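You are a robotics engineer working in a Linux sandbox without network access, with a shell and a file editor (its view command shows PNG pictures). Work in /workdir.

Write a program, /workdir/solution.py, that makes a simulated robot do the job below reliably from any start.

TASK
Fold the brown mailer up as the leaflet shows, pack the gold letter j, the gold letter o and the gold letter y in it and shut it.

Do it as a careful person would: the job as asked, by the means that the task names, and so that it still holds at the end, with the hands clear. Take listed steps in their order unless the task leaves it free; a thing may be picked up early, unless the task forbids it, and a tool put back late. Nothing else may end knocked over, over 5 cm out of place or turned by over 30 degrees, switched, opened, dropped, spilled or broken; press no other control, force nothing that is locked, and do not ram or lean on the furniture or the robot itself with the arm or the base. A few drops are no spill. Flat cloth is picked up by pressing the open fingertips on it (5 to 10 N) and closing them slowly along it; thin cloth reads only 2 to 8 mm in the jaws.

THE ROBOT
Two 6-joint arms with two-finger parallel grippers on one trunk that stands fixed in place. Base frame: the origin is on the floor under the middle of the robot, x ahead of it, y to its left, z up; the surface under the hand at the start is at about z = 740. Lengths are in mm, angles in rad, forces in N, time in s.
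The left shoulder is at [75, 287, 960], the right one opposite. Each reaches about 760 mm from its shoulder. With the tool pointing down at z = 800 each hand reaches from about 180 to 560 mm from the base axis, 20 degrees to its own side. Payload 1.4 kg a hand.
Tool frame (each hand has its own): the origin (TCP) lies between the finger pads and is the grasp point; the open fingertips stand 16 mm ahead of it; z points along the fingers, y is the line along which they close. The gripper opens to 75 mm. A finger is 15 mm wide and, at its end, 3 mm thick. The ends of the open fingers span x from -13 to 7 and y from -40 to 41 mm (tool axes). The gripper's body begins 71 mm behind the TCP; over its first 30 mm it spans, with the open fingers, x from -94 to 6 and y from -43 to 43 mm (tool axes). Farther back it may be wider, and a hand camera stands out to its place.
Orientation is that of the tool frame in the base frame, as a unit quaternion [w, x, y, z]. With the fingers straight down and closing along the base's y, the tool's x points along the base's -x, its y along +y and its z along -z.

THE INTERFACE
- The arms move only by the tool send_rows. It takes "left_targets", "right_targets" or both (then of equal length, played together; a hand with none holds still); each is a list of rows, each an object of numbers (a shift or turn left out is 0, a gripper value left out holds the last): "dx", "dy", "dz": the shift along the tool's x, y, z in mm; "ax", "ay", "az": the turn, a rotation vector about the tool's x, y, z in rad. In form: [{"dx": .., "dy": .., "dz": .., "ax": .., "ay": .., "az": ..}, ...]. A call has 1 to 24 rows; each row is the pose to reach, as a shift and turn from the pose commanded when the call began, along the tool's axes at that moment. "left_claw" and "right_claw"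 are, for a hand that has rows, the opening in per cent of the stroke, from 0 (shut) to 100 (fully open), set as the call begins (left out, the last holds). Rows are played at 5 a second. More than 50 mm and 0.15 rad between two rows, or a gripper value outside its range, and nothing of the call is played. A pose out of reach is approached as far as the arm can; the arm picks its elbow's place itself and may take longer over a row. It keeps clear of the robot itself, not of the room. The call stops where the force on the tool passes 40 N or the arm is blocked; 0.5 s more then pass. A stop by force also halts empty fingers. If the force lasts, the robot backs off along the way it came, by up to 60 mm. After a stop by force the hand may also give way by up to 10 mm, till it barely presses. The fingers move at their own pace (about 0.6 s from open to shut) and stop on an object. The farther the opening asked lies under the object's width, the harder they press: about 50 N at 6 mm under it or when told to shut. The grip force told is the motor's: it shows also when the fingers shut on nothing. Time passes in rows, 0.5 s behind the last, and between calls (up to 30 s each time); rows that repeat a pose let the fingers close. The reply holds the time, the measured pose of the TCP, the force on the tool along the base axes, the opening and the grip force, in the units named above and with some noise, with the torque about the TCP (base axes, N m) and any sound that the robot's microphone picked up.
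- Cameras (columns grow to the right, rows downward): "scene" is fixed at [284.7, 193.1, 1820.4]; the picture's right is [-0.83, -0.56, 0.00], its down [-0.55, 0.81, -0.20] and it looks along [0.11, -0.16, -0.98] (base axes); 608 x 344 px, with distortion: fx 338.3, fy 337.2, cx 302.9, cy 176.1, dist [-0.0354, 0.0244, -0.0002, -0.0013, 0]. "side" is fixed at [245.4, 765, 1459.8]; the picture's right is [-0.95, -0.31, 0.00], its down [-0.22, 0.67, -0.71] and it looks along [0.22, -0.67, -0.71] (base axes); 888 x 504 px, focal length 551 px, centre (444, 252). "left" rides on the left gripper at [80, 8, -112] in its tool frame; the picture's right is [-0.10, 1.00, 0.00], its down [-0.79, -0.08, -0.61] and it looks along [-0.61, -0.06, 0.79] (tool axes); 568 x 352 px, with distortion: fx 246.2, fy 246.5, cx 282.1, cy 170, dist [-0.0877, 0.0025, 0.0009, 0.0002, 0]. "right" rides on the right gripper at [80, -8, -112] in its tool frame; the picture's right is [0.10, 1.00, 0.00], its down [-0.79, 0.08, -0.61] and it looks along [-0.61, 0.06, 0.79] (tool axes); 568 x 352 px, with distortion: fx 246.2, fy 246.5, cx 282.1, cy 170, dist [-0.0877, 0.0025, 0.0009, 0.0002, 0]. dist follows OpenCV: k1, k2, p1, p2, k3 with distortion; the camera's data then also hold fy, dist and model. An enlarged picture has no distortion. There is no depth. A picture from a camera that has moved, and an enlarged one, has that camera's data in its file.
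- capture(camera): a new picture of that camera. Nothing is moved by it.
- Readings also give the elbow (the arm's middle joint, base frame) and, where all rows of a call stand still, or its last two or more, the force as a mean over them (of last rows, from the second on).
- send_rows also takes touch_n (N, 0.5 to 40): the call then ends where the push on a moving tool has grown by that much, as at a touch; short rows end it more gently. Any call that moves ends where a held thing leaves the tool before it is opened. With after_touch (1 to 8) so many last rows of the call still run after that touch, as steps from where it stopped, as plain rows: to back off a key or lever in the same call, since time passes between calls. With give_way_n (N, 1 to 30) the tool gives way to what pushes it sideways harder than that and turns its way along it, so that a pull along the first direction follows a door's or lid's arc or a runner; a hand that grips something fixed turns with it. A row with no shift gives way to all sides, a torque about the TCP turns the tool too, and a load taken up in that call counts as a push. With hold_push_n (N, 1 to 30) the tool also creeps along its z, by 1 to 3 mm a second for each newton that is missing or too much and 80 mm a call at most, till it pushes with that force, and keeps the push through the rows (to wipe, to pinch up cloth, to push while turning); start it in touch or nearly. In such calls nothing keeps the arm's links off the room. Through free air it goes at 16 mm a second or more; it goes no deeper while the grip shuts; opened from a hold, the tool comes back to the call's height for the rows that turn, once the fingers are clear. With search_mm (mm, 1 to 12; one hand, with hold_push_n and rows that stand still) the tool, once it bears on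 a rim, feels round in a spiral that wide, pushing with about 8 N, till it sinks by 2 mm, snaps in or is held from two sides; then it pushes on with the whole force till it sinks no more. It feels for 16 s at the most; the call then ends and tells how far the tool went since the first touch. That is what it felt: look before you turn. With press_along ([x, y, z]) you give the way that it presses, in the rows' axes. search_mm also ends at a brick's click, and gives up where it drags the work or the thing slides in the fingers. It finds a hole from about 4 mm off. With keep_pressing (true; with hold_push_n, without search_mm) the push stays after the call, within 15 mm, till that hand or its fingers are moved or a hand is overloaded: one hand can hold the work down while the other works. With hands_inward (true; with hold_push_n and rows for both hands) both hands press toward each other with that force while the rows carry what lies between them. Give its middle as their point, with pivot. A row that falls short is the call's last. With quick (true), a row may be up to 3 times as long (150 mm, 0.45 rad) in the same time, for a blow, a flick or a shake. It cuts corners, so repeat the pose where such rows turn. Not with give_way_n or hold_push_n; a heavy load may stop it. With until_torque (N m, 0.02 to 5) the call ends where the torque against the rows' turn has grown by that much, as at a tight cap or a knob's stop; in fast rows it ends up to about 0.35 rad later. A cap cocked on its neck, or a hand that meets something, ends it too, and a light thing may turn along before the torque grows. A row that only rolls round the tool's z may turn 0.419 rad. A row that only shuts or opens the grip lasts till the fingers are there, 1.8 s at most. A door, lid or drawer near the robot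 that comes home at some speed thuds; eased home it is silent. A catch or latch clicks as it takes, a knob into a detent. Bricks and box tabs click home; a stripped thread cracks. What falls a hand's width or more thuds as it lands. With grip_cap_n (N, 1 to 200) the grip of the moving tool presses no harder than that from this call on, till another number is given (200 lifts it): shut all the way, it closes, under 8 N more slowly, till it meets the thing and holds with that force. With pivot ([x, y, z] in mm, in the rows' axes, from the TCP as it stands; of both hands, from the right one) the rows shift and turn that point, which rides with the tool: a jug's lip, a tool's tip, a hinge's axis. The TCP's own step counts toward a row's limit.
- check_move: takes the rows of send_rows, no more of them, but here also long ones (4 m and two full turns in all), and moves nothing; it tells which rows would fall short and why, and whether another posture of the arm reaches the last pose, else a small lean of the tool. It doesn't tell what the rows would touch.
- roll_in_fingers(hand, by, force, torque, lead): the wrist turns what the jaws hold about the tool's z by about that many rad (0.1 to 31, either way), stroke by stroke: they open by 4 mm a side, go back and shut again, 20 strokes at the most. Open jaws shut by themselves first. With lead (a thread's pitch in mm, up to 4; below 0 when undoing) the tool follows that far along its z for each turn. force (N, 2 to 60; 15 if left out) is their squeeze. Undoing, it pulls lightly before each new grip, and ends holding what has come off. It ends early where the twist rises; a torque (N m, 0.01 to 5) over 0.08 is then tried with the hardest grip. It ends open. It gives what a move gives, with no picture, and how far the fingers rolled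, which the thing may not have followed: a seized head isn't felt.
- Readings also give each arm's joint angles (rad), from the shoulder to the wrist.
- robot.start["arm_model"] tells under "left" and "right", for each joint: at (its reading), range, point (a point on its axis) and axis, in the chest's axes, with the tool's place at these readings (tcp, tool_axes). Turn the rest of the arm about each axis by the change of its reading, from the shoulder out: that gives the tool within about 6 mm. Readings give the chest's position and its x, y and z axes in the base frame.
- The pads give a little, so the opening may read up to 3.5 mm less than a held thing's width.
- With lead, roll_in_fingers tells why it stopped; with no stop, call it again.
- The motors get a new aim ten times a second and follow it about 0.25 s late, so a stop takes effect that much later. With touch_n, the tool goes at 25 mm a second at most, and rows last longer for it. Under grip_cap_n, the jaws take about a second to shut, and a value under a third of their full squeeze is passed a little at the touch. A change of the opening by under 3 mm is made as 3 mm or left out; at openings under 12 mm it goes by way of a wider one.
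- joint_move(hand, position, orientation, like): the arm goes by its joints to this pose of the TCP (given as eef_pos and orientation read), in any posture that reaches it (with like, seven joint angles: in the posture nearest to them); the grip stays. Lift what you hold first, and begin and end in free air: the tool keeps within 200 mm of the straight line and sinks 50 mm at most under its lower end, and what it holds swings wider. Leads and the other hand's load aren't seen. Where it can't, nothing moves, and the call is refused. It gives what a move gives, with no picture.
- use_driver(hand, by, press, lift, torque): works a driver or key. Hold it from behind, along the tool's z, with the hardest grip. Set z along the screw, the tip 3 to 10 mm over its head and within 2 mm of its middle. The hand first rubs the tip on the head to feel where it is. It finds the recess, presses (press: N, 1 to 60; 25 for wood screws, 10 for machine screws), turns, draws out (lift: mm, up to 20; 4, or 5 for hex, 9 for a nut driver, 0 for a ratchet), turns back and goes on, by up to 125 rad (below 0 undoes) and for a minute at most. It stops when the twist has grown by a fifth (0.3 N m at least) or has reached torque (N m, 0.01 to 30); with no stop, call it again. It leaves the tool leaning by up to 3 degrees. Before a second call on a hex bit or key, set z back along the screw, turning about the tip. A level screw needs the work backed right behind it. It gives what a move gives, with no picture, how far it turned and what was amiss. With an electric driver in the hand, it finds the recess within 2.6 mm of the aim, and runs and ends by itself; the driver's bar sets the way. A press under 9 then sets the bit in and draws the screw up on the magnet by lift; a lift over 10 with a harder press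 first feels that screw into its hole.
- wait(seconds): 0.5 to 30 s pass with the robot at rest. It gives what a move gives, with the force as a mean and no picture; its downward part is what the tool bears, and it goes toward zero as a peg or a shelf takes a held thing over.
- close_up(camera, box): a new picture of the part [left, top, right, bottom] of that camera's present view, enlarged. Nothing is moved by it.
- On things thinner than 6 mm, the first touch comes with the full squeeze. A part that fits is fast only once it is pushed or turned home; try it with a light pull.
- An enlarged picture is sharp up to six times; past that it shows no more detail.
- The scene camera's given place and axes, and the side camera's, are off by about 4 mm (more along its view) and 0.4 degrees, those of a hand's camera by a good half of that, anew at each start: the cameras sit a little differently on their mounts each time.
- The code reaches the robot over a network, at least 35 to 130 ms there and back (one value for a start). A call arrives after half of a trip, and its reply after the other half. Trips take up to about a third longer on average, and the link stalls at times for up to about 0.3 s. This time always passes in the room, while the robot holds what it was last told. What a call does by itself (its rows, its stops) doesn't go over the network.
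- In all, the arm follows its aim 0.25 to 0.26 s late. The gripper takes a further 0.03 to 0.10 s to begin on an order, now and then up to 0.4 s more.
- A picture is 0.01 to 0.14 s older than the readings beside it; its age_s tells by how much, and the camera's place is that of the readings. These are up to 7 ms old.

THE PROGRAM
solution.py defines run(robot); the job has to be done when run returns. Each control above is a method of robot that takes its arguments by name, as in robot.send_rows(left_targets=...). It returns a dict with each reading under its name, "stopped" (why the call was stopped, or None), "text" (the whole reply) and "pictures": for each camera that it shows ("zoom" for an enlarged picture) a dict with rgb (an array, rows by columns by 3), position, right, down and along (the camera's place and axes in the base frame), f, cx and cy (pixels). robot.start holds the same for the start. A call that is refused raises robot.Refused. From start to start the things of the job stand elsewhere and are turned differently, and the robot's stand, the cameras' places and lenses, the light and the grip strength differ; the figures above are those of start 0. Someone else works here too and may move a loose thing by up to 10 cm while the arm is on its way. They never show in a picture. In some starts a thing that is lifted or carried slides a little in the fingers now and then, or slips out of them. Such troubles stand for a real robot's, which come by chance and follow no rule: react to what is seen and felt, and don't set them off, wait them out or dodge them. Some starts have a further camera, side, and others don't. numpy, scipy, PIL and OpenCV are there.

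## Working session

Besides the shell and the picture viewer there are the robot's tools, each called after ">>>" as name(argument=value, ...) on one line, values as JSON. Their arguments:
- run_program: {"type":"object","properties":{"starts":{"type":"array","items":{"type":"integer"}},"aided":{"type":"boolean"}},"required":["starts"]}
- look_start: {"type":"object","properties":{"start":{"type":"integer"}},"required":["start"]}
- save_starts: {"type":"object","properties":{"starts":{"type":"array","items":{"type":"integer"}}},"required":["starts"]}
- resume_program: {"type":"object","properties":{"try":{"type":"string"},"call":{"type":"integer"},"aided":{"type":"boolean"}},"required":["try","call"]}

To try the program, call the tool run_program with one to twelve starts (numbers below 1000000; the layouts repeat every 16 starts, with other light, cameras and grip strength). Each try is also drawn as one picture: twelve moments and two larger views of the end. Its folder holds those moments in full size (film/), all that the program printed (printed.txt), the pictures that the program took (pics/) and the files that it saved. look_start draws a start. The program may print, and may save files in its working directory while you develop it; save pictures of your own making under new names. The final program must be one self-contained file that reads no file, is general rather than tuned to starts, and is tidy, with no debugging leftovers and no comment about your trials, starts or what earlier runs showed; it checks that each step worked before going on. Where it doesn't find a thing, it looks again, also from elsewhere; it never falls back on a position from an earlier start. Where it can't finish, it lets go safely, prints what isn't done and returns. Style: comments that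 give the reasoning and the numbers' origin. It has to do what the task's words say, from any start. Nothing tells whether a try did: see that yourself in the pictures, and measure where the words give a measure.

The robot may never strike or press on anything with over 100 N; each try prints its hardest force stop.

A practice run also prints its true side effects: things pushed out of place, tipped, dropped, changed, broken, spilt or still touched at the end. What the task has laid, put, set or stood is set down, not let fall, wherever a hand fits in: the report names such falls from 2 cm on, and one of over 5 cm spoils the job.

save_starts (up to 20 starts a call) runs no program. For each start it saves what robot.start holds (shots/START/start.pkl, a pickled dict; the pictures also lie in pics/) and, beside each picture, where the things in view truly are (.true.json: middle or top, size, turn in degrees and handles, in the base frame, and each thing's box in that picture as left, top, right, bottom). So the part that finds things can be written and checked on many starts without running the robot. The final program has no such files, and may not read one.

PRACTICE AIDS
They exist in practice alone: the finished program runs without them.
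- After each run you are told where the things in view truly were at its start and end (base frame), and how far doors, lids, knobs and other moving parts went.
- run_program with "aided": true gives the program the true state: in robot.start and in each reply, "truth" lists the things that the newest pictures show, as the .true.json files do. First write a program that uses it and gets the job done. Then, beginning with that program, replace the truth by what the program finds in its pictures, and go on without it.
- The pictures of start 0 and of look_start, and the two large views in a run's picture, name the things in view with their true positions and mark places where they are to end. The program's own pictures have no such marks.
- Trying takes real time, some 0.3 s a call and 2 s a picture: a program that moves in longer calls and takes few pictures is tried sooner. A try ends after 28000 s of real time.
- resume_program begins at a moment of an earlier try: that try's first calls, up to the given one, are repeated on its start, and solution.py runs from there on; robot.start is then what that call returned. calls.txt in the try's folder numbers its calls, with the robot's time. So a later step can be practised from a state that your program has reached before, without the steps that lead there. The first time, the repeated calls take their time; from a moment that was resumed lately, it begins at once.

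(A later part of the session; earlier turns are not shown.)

```bash
cd /workdir/dev && cat k9_job.py
```

```text
from k8_fold import *  # DEV

FIRST_EAR = ("back ear", 1)
EARS = (FIRST_EAR, ("back ear", -1), ("front ear", -1), ("front ear", 1))
WINGS = (("wing", 1), ("wing", -1))
SLOTS = (48, 0, -48)       # the letters' places across the floor

# Places on the table where both arms have the reach and the wrist travel for a step.
LEFT_WALL_PLACE, RIGHT_WALL_PLACE, PACKING_PLACE = station(388, 190, 22), station(382, 168, 22), station(378, 145, 0)


class Job(Folding):
    """Each step does what is still missing of its part, so that it can be repeated after a setback."""

    def __init__(self, robot):
        super().__init__(robot)
        self.calibrated, self.ear_place = False, None
        self.letters, self.packed = {}, {}
        self.shifts = []

    def lying(self, names, least):
        return [name for name in names if self.angles.get(name, 0) < least]

    def stand(self, names, least):
        """Seen from above, a flat ear looks much like a steep one, so a panel never lifted is not measured."""
        self.survey(*[name for name in names if name in self.angles])
        return not self.lying(names, least)

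    def locate(self):
        """The blank on the table is the measure for everything: the scene camera and both arms are fitted to it."""
        for arm in (self.right, self.left):
            self.hands.jump(arm, parking_place(arm))
        self.scene_error = np.eye(4)
        fit = self.find_mailer(spread=IN_SCENE, turns=range(-180, 180, 5))
        self.settle(fit)
        self.scene_error = self.box @ inv(fit.box)
        for arm in (self.left, self.right):
            if not any(self.calibrate(arm) for _ in range(3)):
                raise Unfinished(f"the {arm.hand} hand's camera does not make out the blank")
        self.calibrated = True

    def carry_by_ear(self, goal):
        for _ in range(3):
            if gap(self.box, goal) > 16:
                grip = self.ear_grip(FIRST_EAR, self.angles.get("back", 0), 15)
                self.park(self.right)
                self.pinch(self.left, grip, up(grip, 70))
                self.slide(self.left, grip, goal)
                self.let_go(self.left)
                self.look()

    def stand_first_ear(self):
        self.hold_down(self.right, [0, -235, CARD])
        self.straddle(FIRST_EAR)
        self.fold_ear(self.left, FIRST_EAR)
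        self.lift_off(self.right)

    def stand_ears(self):
        left, right = self.left, self.right
        if self.ear_place is None:      # 15 mm to the left keeps the turning blank off what lies to its right
            self.ear_place = station(np.clip(self.box[0, 3], 372, 405), max(self.box[1, 3] + 15, 200), 0)
        self.carry_by_ear(self.ear_place)
        ears = self.lying(EARS, 65)
        for name in self.lying([("inner", 1), ("inner", -1)], 5) + self.lying(ears, 35):
            self.straddle(name)
        for arm, spot, banks in ((left, [0, -140, CARD], (22, 10)), (right, [-20, 60, CARD], (40, 25, 10))):
            own, other = [ear for ear in ears[::-1] if ear[1] == arm.side], self.hands.other(arm)
            if own:
                self.park(arm)
                self.hold_down(other, spot, banks)
                for ear in own:
                    self.fold_ear(arm, ear)
                self.lift_off(other)

    def crease_flaps(self):
        self.carry_by_ear(self.ear_place)
        for arm, peak in ((self.left, 92), (self.right, 56)):
            other = self.hands.other(arm)
            if self.angles.get(("outer", arm.side), 0) < 0.3 * (peak - 25):
                if ("outer", arm.side) in self.angles:      # the finger missed the flap's end before
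                    self.straddle(("inner", arm.side))
                self.park(arm)
                self.hold_down(other, [-10, -20 * arm.side, CARD], (25, 12))
                self.raise_flap(arm, peak)
                self.lift_off(other)

    def flaps_creased(self):
        self.survey(("outer", 1), ("outer", -1))
        return self.angles["outer", 1] > 20 and self.angles["outer", -1] > 8

    def build_left_wall(self):
        if self.angles["outer", 1] < 75:
            # The beam that carries the arms bounds the left hand's press on the rim, by the motors' readings.
            press = self.palm(self.left, 1, -3, -2, 31)
            places = [shifted(LEFT_WALL_PLACE, [x, 0, 0]) for x in range(0, 26, 5)]
            self.carry_by_ear(next((place for place in places if self.left.margin(place @ press) > 0), places[-1]))
            self.prop_walls()
        self.roll_in(self.left)
        self.press_home(1)
        self.leave_wall(self.left, 1)
        self.lift_off(self.right, 100)

    def build_right_wall(self):
        self.hold_wall(RIGHT_WALL_PLACE)
        self.roll_in(self.right)
        self.leave_wall(self.right, -1)
        self.park(self.right)
        self.look()
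        self.slide(self.left, self.where(self.left), PACKING_PLACE)
        self.leave_wall(self.left, 1)
        self.approach(self.left, self.palm(self.left, -1, 90), jaws=34)
        self.go(self.left, self.palm(self.left, -1, 7), rest=1)
        self.go(self.left, self.palm(self.left, -1, 0), 30, jaws=17, rest=1)
        self.press_home(-1)
        self.leave_wall(self.left, -1)

    def wall_stands(self, side):
        """Seated tabs click; and a flap that is not held springs open, which shows from above.
        The ears let front and back lean out by 4 degrees under one rim, and by 1 or 2 under both."""
        ends = ("back", "front")
        if self.hands.clicks >= 2:
            self.angles.update({**dict.fromkeys((*flap(side), *EARS), 90), **dict.fromkeys(ends, 87 if side == 1 else 88.5)})
            self.survey(("outer", side))
            self.hands.clicks = 0
            if self.angles["outer", side] > 75:
                self.angles["outer", side] = 90
                self.locked.update(flap(side), () if side == 1 else (*ends, *EARS))
                return True
        self.angles.update(zip(flap(side), (45, 5, 22)))
        self.survey(*ends * (side == 1), *flap(side)[::2])
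        if self.angles["outer", side] > 75:      # rolled in, it stands on its tabs beside their slots
            self.angles.update(zip(flap(side), (90, 70, 110)))
        return False

    def bring_back(self):
        """Slide the box by its front wall to where the lid is in reach, if it has got away from there."""
        if gap(self.box, PACKING_PLACE) > 24:
            def plan(choice):
                grip = tip_at([-WALL_U, 30, 50], attitude(*choice))
                return [grip, up(grip, 70), inv(self.box) @ PACKING_PLACE @ grip]

            grip, above, _ = plan(self.choose(self.left, [(-90, 20), (-90, 35), (-90, 5), (90, -15)], plan))
            self.park(self.right)
            self.pinch(self.left, grip, above)
            self.slide(self.left, grip, PACKING_PLACE)
            self.let_go(self.left)
            self.survey()

    def plan_packing(self, name, slot, packed):
        """The best way: (cost, grip, tool when the letter is set down, the letter's pose then)."""
        letter, later = self.letters[name], list(LETTERS)[list(LETTERS).index(name) + 1:]
        others = [other.points() for other in self.letters.values() if other.name in later]
        best = (np.inf,)
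        for arm in (self.right, self.left):      # the letters lie to the right; a cost of 10 is a poor way
            grips = pick_choices(arm, letter, self.box, others) if best[0] > 10 else []
            for grip in [g for g in grips if g.width < 25][:4] + [g for g in grips if g.width >= 25][:4]:
                if grip.cost < best[0]:
                    price, *placing = place_choice(letter, grip, self.box, slot, packed)
                    best = min(best, (grip.cost + price, grip, *placing), key=lambda plan: plan[0])
        return best

    def share_slots(self, names):
        """A slot for each letter, such that they are easiest to set down one after the other."""
        def total(slots):
            packed, costs = [other.points() for other in self.packed.values()], []
            for name, slot in zip(names, slots):
                cost, *plan = self.plan_packing(name, slot, packed)
                costs.append(min(cost, 50))
                packed += [self.letters[name].points(plan[-1])] if plan else []
            self.note("slots %s %s" % (slots, np.round(costs, 1)))  # DEV
            return sum(costs)

        free = sorted(SLOTS, key=lambda v: -min((abs(v - p.place[1, 3]) for p in self.packed.values()), default=0))
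        return min(itertools.permutations(free[:len(names)]), key=total)

    def pack_letters(self):
        self.bring_back()
        for letter in self.strays():
            self.shift_letter(letter)
        names = [name for name in LETTERS if name not in self.packed]      # in the task's order
        self.letters = self.find_letters(names)
        expect(all(name in self.letters for name in names), "a letter is not to be seen")
        for name, slot in zip(names, self.share_slots(names)):
            if name != names[0]:      # the one before may have turned in the fingers
                self.see_packed()
            cost, *plan = self.plan_packing(name, slot, [other.points() for other in self.packed.values()])
            if not plan:
                raise Setback(f"no hand can take the letter {name}")
            self.note("plan %s %.1f slot %d w%d lean %d" % (name, cost, slot, plan[0].width, plan[0].lean), arm=plan[0].arm)  # DEV
            self.note("  at %s wall %.0f axis %s" % (np.r_[plan[2][:2, 3], heading_of(plan[2])].round(), wall_clearance(apply(plan[1], hand_points(plan[0].width + 10))), (plan[1][:2, 2] * 57).round()))  # DEV
            self.pack(self.letters[name], *plan)

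    def pack(self, letter, grip, down, lying):
        """Pick a letter up, by the hand's own camera, and set it down with the tool at down."""
        arm = grip.arm

        def check_grip():
            expect(arm.width > 3, f"the letter {letter.name} is not in the fingers")

        self.park(self.hands.other(arm))
        self.travel(arm, inv(self.box) @ backed_off(letter.place @ grip.take, 95), min(grip.width + 22, 75))
        seen = self.see_letter(arm, letter)
        expect(seen.score > 0.6 and gap(seen.place, letter.place, 40) < 28, f"the letter {letter.name} has been moved")
        take = seen.place @ grip.take
        self.reach(arm, [inv(self.box) @ backed_off(take, distance) for distance in (70, 30, 8, 0)])
        self.go(arm, inv(self.box) @ arm.aim, jaws=0, grip_cap_n=9, rest=6)      # the letters are soft
        self.note("grip " + letter.name)  # DEV
        check_grip()
        load = letter.points(inv(pad_at(grip.frame, grip.lean))) * 1.25
        try:
            self.go(arm, inv(self.box) @ up(take, 30), 60)
            check_grip()
            for _ in range(3):
                self.travel(arm, up(down, 100), load=load, speed=170)
                check_grip()
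                if self.look() < 10:
                    break
            self.reach(arm, [up(down, height) for height in (90, 24, 6, -1)])
        except Setback:
            if arm.width > 3:      # back to where it lay, so that letting go does not drop it
                self.travel(arm, inv(self.box) @ up(take, 30), load=load, speed=120)
                self.go(arm, inv(self.box) @ take, 60)
            raise
        self.note("down " + letter.name)  # DEV
        check_grip()
        self.go(arm, inv(self.box) @ arm.aim, jaws=grip.width + 10, grip_cap_n=200, rest=1)
        self.go(arm, [backed_off(self.where(arm), 20), up(down, 100)], 120)
        self.packed[letter.name] = Letter(letter.name, letter.line, lying)

    def strays(self):
        """Packed letters in the way of wings or tuck.  After two goes one stays: the lid may shut all the same."""
        return [letter for letter in self.packed.values()
                if np.abs(way_clear(letter)).max() > 7 and self.shifts.count(letter.name) < 2]

    def shift_letter(self, letter):
        """Slide a letter over the floor, if a hand can get at it with 6 mm to spare."""
        self.shifts.append(letter.name)
        packed, opening = [other.points() for other in self.packed.values()], 2 * STROKE + 9
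        choices = [(room, tool, arm) for arm in (self.left, self.right)
                   for room, tool in stroke_choices(arm, letter, self.box, packed, opening) if room > 6]
        if not choices:
            return
        _, grip, arm = max(choices, key=lambda choice: choice[0])
        self.park(self.hands.other(arm))
        self.approach(arm, up(grip, 100), jaws=opening)
        self.reach(arm, [up(grip, height) for height in (90, 24, 16, 0)])
        self.go(arm, inv(self.box) @ arm.aim, jaws=0, grip_cap_n=9, rest=6)
        self.note("shift grip %s" % way_clear(letter).round())  # DEV
        self.reach(arm, [shifted(grip, way_clear(letter) + [0, 0, 1])] * 2, 30)
        self.go(arm, inv(self.box) @ arm.aim, jaws=opening - 4, grip_cap_n=200, rest=1)
        self.go(arm, [up(self.where(arm), 20), up(self.where(arm), 100)])
        letter.place = shifted(letter.place, way_clear(letter))

    def see_packed(self):
        """Note where the letters in the mailer lie.  Gives how many are made out."""
        inside = self.look_inside()
        self.packed.update({name: Letter(name, seen.line, inv(self.box) @ seen.place) for name, seen in inside.items()})
        return len(inside)

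    def letters_packed(self):
        """A letter that was set down inside, but is not made out there, must at least not be seen outside."""
        self.survey()
        if self.see_packed() < len(LETTERS):
            for name in self.find_letters([]):
                self.packed.pop(name, None)
        return len(self.packed) == len(LETTERS) and not self.strays()

    def fold_wings(self):
        self.bring_back()
        for arm in (self.right, self.left):
            other = self.hands.other(arm)
            if self.lying([("wing", arm.side)], 83):
                self.hold_lid(other)
                self.go(other, self.bearing(other, self.lid_path(other.side)[-1], 6), 60)      # the mailer weighs 1 N
                self.fold_wing(arm)
                self.park(arm)
                self.release_lid(other)
                self.park(other)

    def wings_folded(self):
        """At under 83 degrees a wing would land on the rim.  The scene camera sees the wings edge on."""
        self.survey()
        self.angles.update(self.seen_angles(self.left, tip_at([-40, 0, 250], attitude(0, 18)), WINGS, 120))
        return not self.lying(WINGS, 83)

    def fold_tuck(self):
        self.bring_back()
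        self.hold_lid(self.right)
        self.crease_tuck(self.right)

    def close_lid(self):
        if self.angles.get("lid", 0) > 70:
            self.press_lid(self.left)
        else:
            self.bring_back()
            self.shut_lid(self.left)

    def lid_shut(self):
        """From above a lid that stands ajar looks shut; from low beside the mailer it shows against the table.
        Brown furniture behind the mailer can make a shut lid look ajar, but not the other way round.
        Only the tuck's friction inside the front wall keeps the lid down against its crease's spring."""
        self.survey("lid", "tuck")
        self.angles["tuck"] = 90
        angles = []
        for arm, tool in ((self.left, pose([-10, 190, 112], attitude(-90, 32))),
                          (self.right, pose([-20, -180, 140], attitude(75, 22)))):
            if max(angles, default=0) < 87:
                angles.append(self.seen_angles(arm, tool, ["lid"], 92)["lid"])
        self.angles["lid"] = max(angles)
        return self.angles["lid"] >= 87

    def steps(self):
        """What is to be done, in the leaflet's order, how, and the check that it has been."""
        return [
            ("finding the mailer", self.locate, lambda: self.calibrated),
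            ("standing the first ear up", self.stand_first_ear, lambda: self.stand([FIRST_EAR], 65)),
            ("standing the other ears up", self.stand_ears, lambda: self.stand(EARS, 65)),
            ("creasing the side flaps", self.crease_flaps, self.flaps_creased),
            ("raising front and back and locking the left wall", self.build_left_wall, lambda: self.wall_stands(1)),
            ("locking the right wall", self.build_right_wall, lambda: self.wall_stands(-1)),
            ("packing the letters", self.pack_letters, self.letters_packed),
            ("folding the lid's wings in", self.fold_wings, self.wings_folded),
            ("folding the tuck flap", self.fold_tuck, lambda: self.stand(["tuck"], 25)),
            ("shutting the lid", self.close_lid, self.lid_shut),
        ]

    def attempt(self, what, action, check):
        for _ in range(5):
            for part in (action, check):
                try:
                    if part():
                        return
                except (Setback, self.robot.Refused) as setback:
                    print(f"Setback in {what}: {setback}.")
                    self.retreat()
        raise Unfinished(f"{what} did not work in five attempts")


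def run(robot):
    job = Job(robot)
    steps = job.steps()
    try:
        while steps:
            job.attempt(*steps[0])
            steps.pop(0)
    except Exception as trouble:      # whatever it is, the hands must not be left pressing on the card
        with contextlib.suppress(Setback, robot.Refused):
            job.retreat()
        print(f"Stopped: {trouble}.  Not done: {'; '.join(step[0] for step in steps)}.")
    else:
        print("The mailer is folded up, holds the three letters and is shut.")
```

```bash
cd /workdir/dev && cat k1_geom.py k2_model.py k3_vision.py
```

```text
"""Folds the brown mailer up, packs the gold letters j, o and y in it and shuts it.

The card springs back: a crease bent to an angle a comes to rest at about 0.6 (a - 15 degrees).  Two hands cannot
hold two walls, four ears and a side flap at once, so the ears and flaps are creased beforehand on the table.
Then the box goes up as the leaflet shows: front and back with their ears in, each side flap up and over the ears
till its tabs click, the letters in, the lid's wings and tuck folded, the lid shut.

The arms' readings are some degrees off, more than 3 mm card allows.  So each arm is first fitted to what its
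camera sees of the flat blank, and all paths are laid out in the frame of the mailer, which the scene camera
follows.  Every step ends with a check, and is repeated if that fails.

Lengths are in mm and forces in N.  Angles of creases and of the hand's attitude are in degrees, all others in rad.
"""

import collections
import contextlib
import itertools
import re

import cv2
import numpy as np
from scipy.ndimage import map_coordinates
from scipy.optimize import least_squares
from scipy.spatial import cKDTree
from scipy.spatial.transform import Rotation

TABLE = 740.0          # the stated height of the table top
DEG = np.pi / 180


# --------------------------------------------------------------------------
# Geometry.  Poses are 4 x 4 matrices.
# --------------------------------------------------------------------------

def rot(vector):
    """The matrix of a rotation vector."""
    angle = float(np.linalg.norm(vector))
    if angle < 1e-12:
        return np.eye(3)
    x, y, z = np.asarray(vector, float) / angle
    k = np.array([[0, -z, y], [z, 0, -x], [-y, x, 0]])
    return np.eye(3) + np.sin(angle) * k + (1 - np.cos(angle)) * k @ k


def rx(a):
    return np.array([[1, 0, 0], [0, np.cos(a), -np.sin(a)], [0, np.sin(a), np.cos(a)]])


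def ry(a):
    return np.array([[np.cos(a), 0, np.sin(a)], [0, 1, 0], [-np.sin(a), 0, np.cos(a)]])


def rz(a):
    return np.array([[np.cos(a), -np.sin(a), 0], [np.sin(a), np.cos(a), 0], [0, 0, 1]])


def rotvec(matrix):
    return Rotation.from_matrix(matrix).as_rotvec()


def unit(vector):
    vector = np.asarray(vector, float)
    return vector / np.linalg.norm(vector)


def pose(position=(0, 0, 0), matrix=None):
    result = np.eye(4)
    result[:3, 3] = position
    if matrix is not None:
        result[:3, :3] = matrix
    return result


def inv(t):
    return pose(-t[:3, :3].T @ t[:3, 3], t[:3, :3].T)


def apply(t, points):
    return np.asarray(points, float) @ t[:3, :3].T + t[:3, 3]


def twist(x):
    """The pose for six numbers: a shift and a rotation vector."""
    return pose(x[:3], rot(x[3:]))


def untwist(t):
    return np.r_[t[:3, 3], rotvec(t[:3, :3])]


def shifted(t, offset):
    return pose(offset) @ t


def up(t, height):
    return shifted(t, [0, 0, height])


def between(a, b, share):
    turn = rotvec(a[:3, :3].T @ b[:3, :3])
    return pose(a[:3, 3] + share * (b[:3, 3] - a[:3, 3]), a[:3, :3] @ rot(share * turn))


def gap(a, b, radius=100):
    """How far two poses are apart, at most, for a point within radius of their origin."""
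    step = untwist(inv(a) @ b)
    return np.linalg.norm(step[:3]) + radius * np.linalg.norm(step[3:])


def hinge(point, axis, angle):
    """The motion that turns about a line."""
    matrix = rot(np.asarray(axis, float) * angle)
    return pose(np.asarray(point, float) - matrix @ point, matrix)


def from_quaternion(q):
    return Rotation.from_quat([q[1], q[2], q[3], q[0]]).as_matrix()


def to_quaternion(matrix):
    x, y, z, w = Rotation.from_matrix(matrix).as_quat()
    return [float(w), float(x), float(y), float(z)]


# --------------------------------------------------------------------------
# The arm's joints: swing, shoulder, elbow, wrist pitch, wrist yaw and roll,
# with the signs made alike for both arms.  Lengths and ranges are those of
# robot.start["arm_model"].  side is +1 for the left and -1 for the right.
# --------------------------------------------------------------------------

UPPER_ARM, FOREARM, FOREARM_KINK, WRIST_LINK = 264.0, 252.2, 0.2402, 74.0
WRIST_TO_TCP = np.array([44.0, 0.0, 166.4])
JOINT_LOW = np.array([-2.5, -1.53, 0.24, -1.535, -1.535, -2.059])
JOINT_HIGH = np.array([2.5, 2.05, 3.05, 1.535, 1.535, 2.059])


def arm_root(side):
    return np.array([60.0, 300.0 * side, 960.0])


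def arm_points(side, q):
    """Shoulder, elbow, wrist pitch joint and wrist centre, and the tool's pose."""
    swing = rz(q[0])
    angles = (q[1], q[1] + q[2] - FOREARM_KINK, q[1] + q[2] + q[3])
    points = [arm_root(side) + 20 * swing[:, 0]]
    for length, angle in zip((UPPER_ARM, FOREARM, WRIST_LINK), angles):
        points.append(points[-1] + length * (swing @ [np.sin(angle), 0, np.cos(angle)]))
    matrix = swing @ ry(angles[2]) @ rx(q[4]) @ rz(q[5])
    return points, pose(points[-1] + matrix @ WRIST_TO_TCP, matrix)


def forward(side, q):
    return arm_points(side, q)[1]


def inverse(side, tool):
    """Joint angles for a tool pose, and how far they are inside their ranges; 150 mm of reach count as 1 rad."""
    wrist = tool[:3, 3] - tool[:3, :3] @ WRIST_TO_TCP - arm_root(side)
    swing = np.arctan2(wrist[1], wrist[0])
    local = rz(-swing) @ tool[:3, :3]
    pitch = np.arctan2(local[0, 2], local[2, 2]) % (2 * np.pi)
    yaw = -np.arcsin(np.clip(local[1, 2], -1, 1))
    roll = np.arctan2(local[1, 0], local[1, 1])
    out = np.hypot(wrist[0], wrist[1]) - 20 - WRIST_LINK * np.sin(pitch)
    rise = wrist[2] - WRIST_LINK * np.cos(pitch)
    span = np.hypot(out, rise)
    bend = np.arccos(np.clip((span ** 2 - UPPER_ARM ** 2 - FOREARM ** 2) / (2 * UPPER_ARM * FOREARM), -1, 1))
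    shoulder = np.arctan2(out, rise) - np.arctan2(FOREARM * np.sin(bend), UPPER_ARM + FOREARM * np.cos(bend))
    elbow = bend + FOREARM_KINK
    q = np.array([swing, shoulder, elbow, pitch - shoulder - elbow, yaw, roll])
    stretch = (UPPER_ARM + FOREARM - span) / 150
    return q, min((q - JOINT_LOW).min(), (JOINT_HIGH - q).min(), stretch)

from k1_geom import *  # DEV

# --------------------------------------------------------------------------
# The mailer.  Its frame has the origin on the table under the middle of the
# floor, u toward the lid and v to the left.  The figures were measured on
# enlarged pictures of the flat blank; the creases lie in the card's mid-plane.
# A side flap has three panels: outer wall, rim and inner wall with two tabs.
# --------------------------------------------------------------------------

U, V = np.array([1.0, 0, 0]), np.array([0, 1.0, 0])
CARD = 3.0
WALL_U, WALL_HEIGHT = 61.5, 74.5          # front and back wall: their creases and their height
EAR_V, EAR_END = 95.0, 152.3
SIDE_V, RIM_V, INNER_V, SIDE_END = 98.3, 173.3, 180.1, 252.5
LID_U, TUCK_U, TUCK_END = 136.0, 256.0, 324.7
WING_V, WING_END = 86.0, 152.0


def mirrored(half):
    return half + [(u, -v) for u, v in reversed(half)]


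def make_panels():
    """name: (parent, a point of the crease, its axis, corners when flat).  Panels in pairs are named (kind, side)."""
    front = [(-127.3, 5), (-131, 8.7), (-LID_U, 10), (-LID_U, EAR_V), (-WALL_U, EAR_V)]
    tuck = [(TUCK_U, 82), (304.7, 82), (312.4, 80.5), (318.8, 76.1), (323.2, 69.7), (TUCK_END, 62)]
    panels = {
        "floor": (None, None, None, mirrored([(-WALL_U, SIDE_V), (WALL_U, SIDE_V)])),
        "front": ("floor", (-WALL_U, 0), (0, 1), mirrored(front)),
        "back": ("floor", (WALL_U, 0), (0, -1), mirrored([(WALL_U, EAR_V), (LID_U, EAR_V)])),
        "lid": ("back", (LID_U, 0), (0, -1), mirrored([(LID_U, WING_V), (TUCK_U, WING_V)])),
        "tuck": ("lid", (TUCK_U, 0), (0, -1), mirrored(tuck)),
    }
    ear = [(134, EAR_V), (132, 127.7), (118, EAR_END), (68.3, EAR_END), (64.3, 148.3), (64.3, EAR_V)]
    wing = [(139, WING_V), (142, 103), (150, 118), (160, 129.5), (170, 139), (189, WING_END), (225.7, WING_END),
            (249.4, WING_V)]
    inner = [(58.3, INNER_V), (55.7, SIDE_END), (44, SIDE_END), (42.5, 255.7), (22, 255.7), (20.5, SIDE_END)]
    for s in (1, -1):
        for name, parent, crease, corners in (
                ("front ear", "front", EAR_V, [(-u, v) for u, v in ear]),
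                ("back ear", "back", EAR_V, ear),
                ("wing", "lid", WING_V, wing),
                ("outer", "floor", SIDE_V, [(-62.5, SIDE_V), (-62.5, RIM_V), (62.5, RIM_V), (62.5, SIDE_V)]),
                ("rim", ("outer", s), RIM_V, [(-58.5, RIM_V), (-58.3, INNER_V), (58.3, INNER_V), (58.5, RIM_V)]),
                ("inner", ("rim", s), INNER_V, inner + [(-u, v) for u, v in reversed(inner)])):
            panels[name, s] = (parent, (0, s * crease), (s, 0), [(u, s * v) for u, v in corners])
    return panels


PANELS = make_panels()


def flap(side):
    return ("outer", side), ("rim", side), ("inner", side)


def crease_turn(name, degrees):
    """The motion that turns a panel about its crease, with its parent lying flat."""
    _, point, axis, _ = PANELS[name]
    return hinge(np.array([*point, CARD / 2]), (*axis, 0), degrees * DEG)


def panel_poses(angles):
    """Where each panel has gone from its flat place, for these crease angles."""
    poses = {"floor": np.eye(4)}
    for name, (parent, *_) in PANELS.items():
        if parent is not None:
            poses[name] = poses[parent] @ crease_turn(name, angles.get(name, 0))
    return poses


def lid_places(lid, tuck):
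    """Poses of the lid and the tuck on the folded box."""
    places = panel_poses({"back": 90, "lid": lid, "tuck": tuck})
    return places["lid"], places["tuck"]


def rest_angle(peak):
    """Where a crease settles after it has been bent to peak: it is elastic up to 15 degrees and keeps 0.6 of more."""
    return 0.6 * (peak - 15)


def card_clearance(points, angles):
    """Least distance of points to the panels that are off the table, each taken as a rectangle."""
    least = np.inf
    for name, place in panel_poses(angles).items():
        if not np.allclose(place, np.eye(4)):
            corners, local = np.array(PANELS[name][3]), apply(inv(place), points)
            beyond = np.maximum([*corners.min(0), 0] - local, local - [*corners.max(0), CARD])
            least = min(least, np.linalg.norm(np.maximum(beyond, 0), axis=1).min())
    return least


def panel_edge(corners):
    """Points every 5 mm round a panel, and the edge's direction there (zero within 3 mm of a corner)."""
    corners = np.c_[corners, np.zeros(len(corners))]
    points, directions = [], []
    for a, b in zip(corners, np.roll(corners, -1, 0)):
        length = np.linalg.norm(b - a)
        steps = np.linspace(3, length - 3, int(length / 5)) if length > 10 else []
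        points += [a] + [a + s * unit(b - a) for s in steps]
        directions += [np.zeros(3)] + [unit(b - a)] * len(steps)
    return np.array(points), np.array(directions)


EDGES = {name: panel_edge(panel[3]) for name, panel in PANELS.items()}


def edge_points(box, angles):
    """For each panel of a mailer at the pose box, the points of its edge on its lower and on its upper face."""
    return [apply(box @ place, EDGES[name][0] + [[[0, 0, 0]], [[0, 0, CARD]]])
            for name, place in panel_poses(angles).items()]


def edge_directions(box, angles):
    return np.concatenate([EDGES[name][1] @ (box @ place)[:3, :3].T for name, place in panel_poses(angles).items()])


def station(x, y, degrees):
    """A pose on the table."""
    return pose([x, y, TABLE], rz(degrees * DEG))


def heading_of(place):
    return np.degrees(np.arctan2(place[1, 0], place[0, 0]))

from k2_model import *  # DEV

# --------------------------------------------------------------------------
# Pictures.  Colours are told by the logarithm of red over blue, which shadows
# do not change: it is 0 on the grey table, about 0.45 on card and over 1 on
# gold.  The thresholds lie between these values.
# --------------------------------------------------------------------------

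def camera_pose(picture):
    """The stated pose, with its rounded axes made square again."""
    left, _, right = np.linalg.svd(np.array([picture["right"], picture["down"], picture["along"]], float).T)
    return pose(picture["position"], left @ right)


def sample(layer, at):
    return map_coordinates(layer, np.moveaxis(at, -1, 0)[::-1], order=1, output=float)


def channels(picture):
    """Red, green and blue.  The added 8 keeps the grain in dark places from passing for colour."""
    return np.moveaxis(picture["rgb"].astype(np.float32) + 8, 2, 0)


def colours(picture):
    """The logarithms of red over blue and of green over both."""
    red, green, blue = channels(picture)
    return np.log(red / blue), np.log(green / np.sqrt(red * blue))


def colour_cast(picture, on_hand):
    """The two logarithms of the grey table, which fills most of the scene camera's picture.  A hand's camera
    has the gripper at the foot of its picture, and that is 0.045 redder."""
    hue, leaf = colours(picture)
    if on_hand:
        rows, columns = hue.shape
        gripper = np.s_[rows * 5 // 6:, columns // 3:columns * 2 // 3]
        return np.median(hue[gripper]) - 0.045, np.median(leaf[gripper])
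    grey = (picture["rgb"][..., 1] > 60) & (np.abs(hue) < 0.3) & (np.abs(leaf) < 0.15)
    return np.median(hue[grey]), np.median(leaf[grey])


class Photo:
    """A picture with its camera's true pose, and each pixel's likeness to card and to gold, from 0 to 1."""

    def __init__(self, picture, camera, cast):
        self.picture, self.camera = picture, camera
        red, green, blue = channels(picture)
        self.brown, self.grey = red - blue * np.exp(cast[0]), (red + green + blue) / 3
        hue, leaf = (cv2.blur(layer - float(off), (2, 2)) for layer, off in zip(colours(picture), cast))
        self.card = np.clip((hue - 0.12) / 0.16, 0, 1) * np.clip((leaf + 0.07) / 0.05, 0, 1)      # not reddish wood
        self.gold = np.clip((hue - 0.7) / 0.25, 0, 1) * np.clip((leaf - 0.08) / 0.1, 0, 1)
        self.clear = np.ones(red.shape, np.uint8)      # 0 where the robot is in the way

    def pixels(self, points):
        """Where points of the base frame show, by OpenCV's lens model."""
        seen, lens = apply(inv(self.camera), points), self.picture
        x, y = np.moveaxis(seen[..., :2] / np.maximum(seen[..., 2:], 10), -1, 0)
        if lens.get("dist") is not None:
            k1, k2, p1, p2, k3 = lens["dist"]
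            r2 = np.minimum(x * x + y * y, 2.8)        # the model folds back far outside the picture
            k = 1 + k1 * r2 + k2 * r2 ** 2 + k3 * r2 ** 3
            x, y = x * k + 2 * p1 * x * y + p2 * (r2 + 2 * x * x), y * k + p1 * (r2 + 2 * y * y) + 2 * p2 * x * y
        return np.stack([lens["cx"] + lens["f"] * x, lens["cy"] + lens.get("fy", lens["f"]) * y], -1)

    def hide(self, parts):
        """Leave out what the hull of each set of points covers."""
        for points in parts:
            cv2.fillConvexPoly(self.clear, cv2.convexHull(self.pixels(points).astype(np.int32)), 0)

    def shape(self, box, angles):
        """The mailer's silhouette, drawn to an eighth of a pixel."""
        mask = np.zeros_like(self.clear)
        for faces in edge_points(box, angles):
            for face in self.pixels(faces):
                cv2.fillPoly(mask, [np.round(face * 8).astype(np.int32)], 1, shift=3)
        return mask

    def evidence(self):
        """Above zero where there is card, below where there is none, zero where that cannot be seen."""
        return (2 * self.card - 1) * self.clear


def level_grid(centre, half, step):
    """Points of a level square; columns run along x, rows along y."""
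    ticks = np.arange(-round(half / step), round(half / step) + 1) * step
    return centre + np.stack(np.broadcast_arrays(ticks[None], ticks[:, None], 0), -1)


def search_mailer(photo, box, angles, radius, turns):
    """The place within radius of box, turned by one of turns (degrees), where the silhouette best covers card.
    Both are laid out on the table's plane in cells of 4 mm; the blank fits in 400 mm round its origin."""
    seen = sample(photo.evidence(), photo.pixels(level_grid(box[:3, 3], 400 + radius, 4))).astype(np.float32)
    eye, best = photo.camera[:3, 3], (-np.inf, box)
    for turn in turns:
        turned = box @ pose(matrix=rz(turn * DEG))
        shape = np.zeros((201, 201), np.float32)
        for faces in edge_points(turned, angles):
            cast = eye + (faces[1] - eye) * (eye[2] - TABLE) / (eye[2] - faces[1][:, 2:])
            cv2.fillPoly(shape, [np.round((cast - turned[:3, 3])[:, :2] / 4 + 100).astype(np.int32)], 1)
        # Card in a border of 20 mm counts against a place, or any brown furniture would fit.
        scores = cv2.matchTemplate(seen, 2 * shape - cv2.dilate(shape, np.ones((11, 11))), cv2.TM_CCORR)
        _, score, _, cell = cv2.minMaxLoc(scores)
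        if score > best[0]:
            best = score, shifted(turned, [*(np.array(cell) - len(scores) // 2) * 4, 0])
    return best[1]


def outline_of(photo, box, angles):
    """The edge points on the silhouette that are in plain view: their face, number, pixel and outward direction."""
    points, directions = np.concatenate(edge_points(box, angles), 1), edge_directions(box, angles)
    at = photo.pixels(points)
    along = photo.pixels(points[0] + directions) - at[0]
    length = np.linalg.norm(along, axis=1)
    numbers = np.tile(np.flatnonzero(length > 0.3 * np.median(length[length > 0])), 2)      # not seen end on
    hands = np.repeat([1, -1], len(numbers) // 2)      # either side of an edge may be the outer one
    across = along[numbers][:, ::-1] * [1, -1] / length[numbers, None] * hands[:, None]
    faces = ((at[:, numbers] * across).sum(2)).argmax(0)
    at, shape = at[faces, numbers], photo.shape(box, angles)
    keep = np.all([sample(shape, at + k * across) < 0.3 for k in (2, 4.5, 7)]
                  + [sample(photo.clear, at + k * across) > 0.9 for k in (-6, 6)], 0)
    return faces[keep], numbers[keep], at[keep], across[keep]


def find_edges(photo, at, across, reach):
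    """Seek the step from card to table within reach pixels across each point.  Gives its offset, or nan where
    the hue drops by less than 0.18, about half of card's.  The wider the search, the broader a band of card it
    asks for, to pass over other things' brown edges."""
    band = max(8, reach)       # in half pixels
    steps = np.arange(-2 * reach - band, 2 * reach + band + 1) / 2
    lines, along = at[:, None] + across[:, None] * steps[:, None], across[:, None, ::-1] * [1, -1]
    brown, grey, clear = (np.mean([sample(layer, lines + k * along) for k in (-1, 0, 1)], 0)
                          for layer in (photo.brown, photo.grey, photo.clear))
    hue = np.where(clear > 0.9, np.clip(brown / (grey + 1), 0, 0.45), np.nan)
    windows = np.lib.stride_tricks.sliding_window_view(hue, 2 * band + 1, axis=1)
    drop = np.nan_to_num(windows[..., 1:band - 2].mean(2) - windows[..., band + 3:-1].mean(2))
    best = np.argmax(drop - 0.002 * np.abs(steps[band:-band]), 1)      # of equal steps, the nearer one
    rows, near = np.arange(len(at))[:, None], best[:, None] + band + np.arange(-8, 9)
    weight = np.maximum(-np.diff(brown[rows, near]), 0) ** 2 + 1e-9
    offset = (weight * (steps[near[:, 1:]] - 0.25)).sum(1) / weight.sum(1)
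    return np.where(drop[rows[:, 0], best] > 0.18, offset, np.nan)


# How far the mailer's pose may be off in a fit: shift and turn along u, v and z.
IN_PLACE = np.array([2.5, 2.5, 0.1, 1e-4, 1e-4, 0.03])   # held, or seen a moment ago
ON_TABLE = np.array([20, 20, 0.1, 1e-4, 1e-4, 0.3])      # free to slide
IN_SCENE = np.array([40, 40, 6, 0.007, 0.007, 0.3])      # with the stated errors of the scene camera
IN_HAND = np.array([50, 50, 50, 0.3, 0.3, 0.3])          # seen from a hand whose errors are not yet known
NEAR_HAND = np.array([2, 2, 2, 0.005, 0.005, 0.005])     # and once they are


class Fit:
    """The mailer's pose and crease angles that fit a photo's edges.  Of so many points of the outline, a share
    is met to about 1.5 pixels.  play tells by how many degrees some panels may be off their angles."""

    def __init__(self, photo, box, angles, spread, play=None):
        play = play or {}
        scale = np.r_[spread, list(play.values())]

        def state(x):
            moved = x * scale
            return box @ twist(moved[:6]), {**angles, **{n: angles.get(n, 0) + a for n, a in zip(play, moved[6:])}}

        x = np.zeros(len(scale))
        for reach in (24, 14, 7, 4, 3)[int(spread[0] < 10):]:      # pixels: from coarse to fine
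            faces, numbers, at, across = outline_of(photo, *state(x))
            offset = find_edges(photo, at, across, reach)
            good = np.isfinite(offset)
            found = (at * across).sum(1) + offset

            def misfit(x):
                points = np.concatenate(edge_points(*state(x)), 1)[faces[good], numbers[good]]
                off = ((photo.pixels(points) * across[good]).sum(1) - found[good]) / max(reach / 6, 0.6)
                return np.r_[np.sign(off) * np.sqrt(np.log1p(off ** 2)), x]      # stray edges count little

            fit = least_squares(misfit, x, max_nfev=8, ftol=1e-3, x_scale="jac")
            x = fit.x
        self.box, self.angles = state(x)
        self.points = len(at)
        self.share = (np.abs(fit.fun[:-len(x)]) < 1.4).sum() / max(self.points, 30)
        self.information = (fit.jac.T @ fit.jac / np.outer(scale, scale))[:6, :6]


def panel_angle(photo, box, angles, name, candidates):
    """The angle at which the panel explains most card; where nothing tells, the nearest to that in angles."""
    evidence = photo.evidence()
    return max(candidates, key=lambda angle: (evidence * photo.shape(box, {**angles, name: angle})).sum()
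               - 0.5 * abs(angle - angles.get(name, 0)))
```

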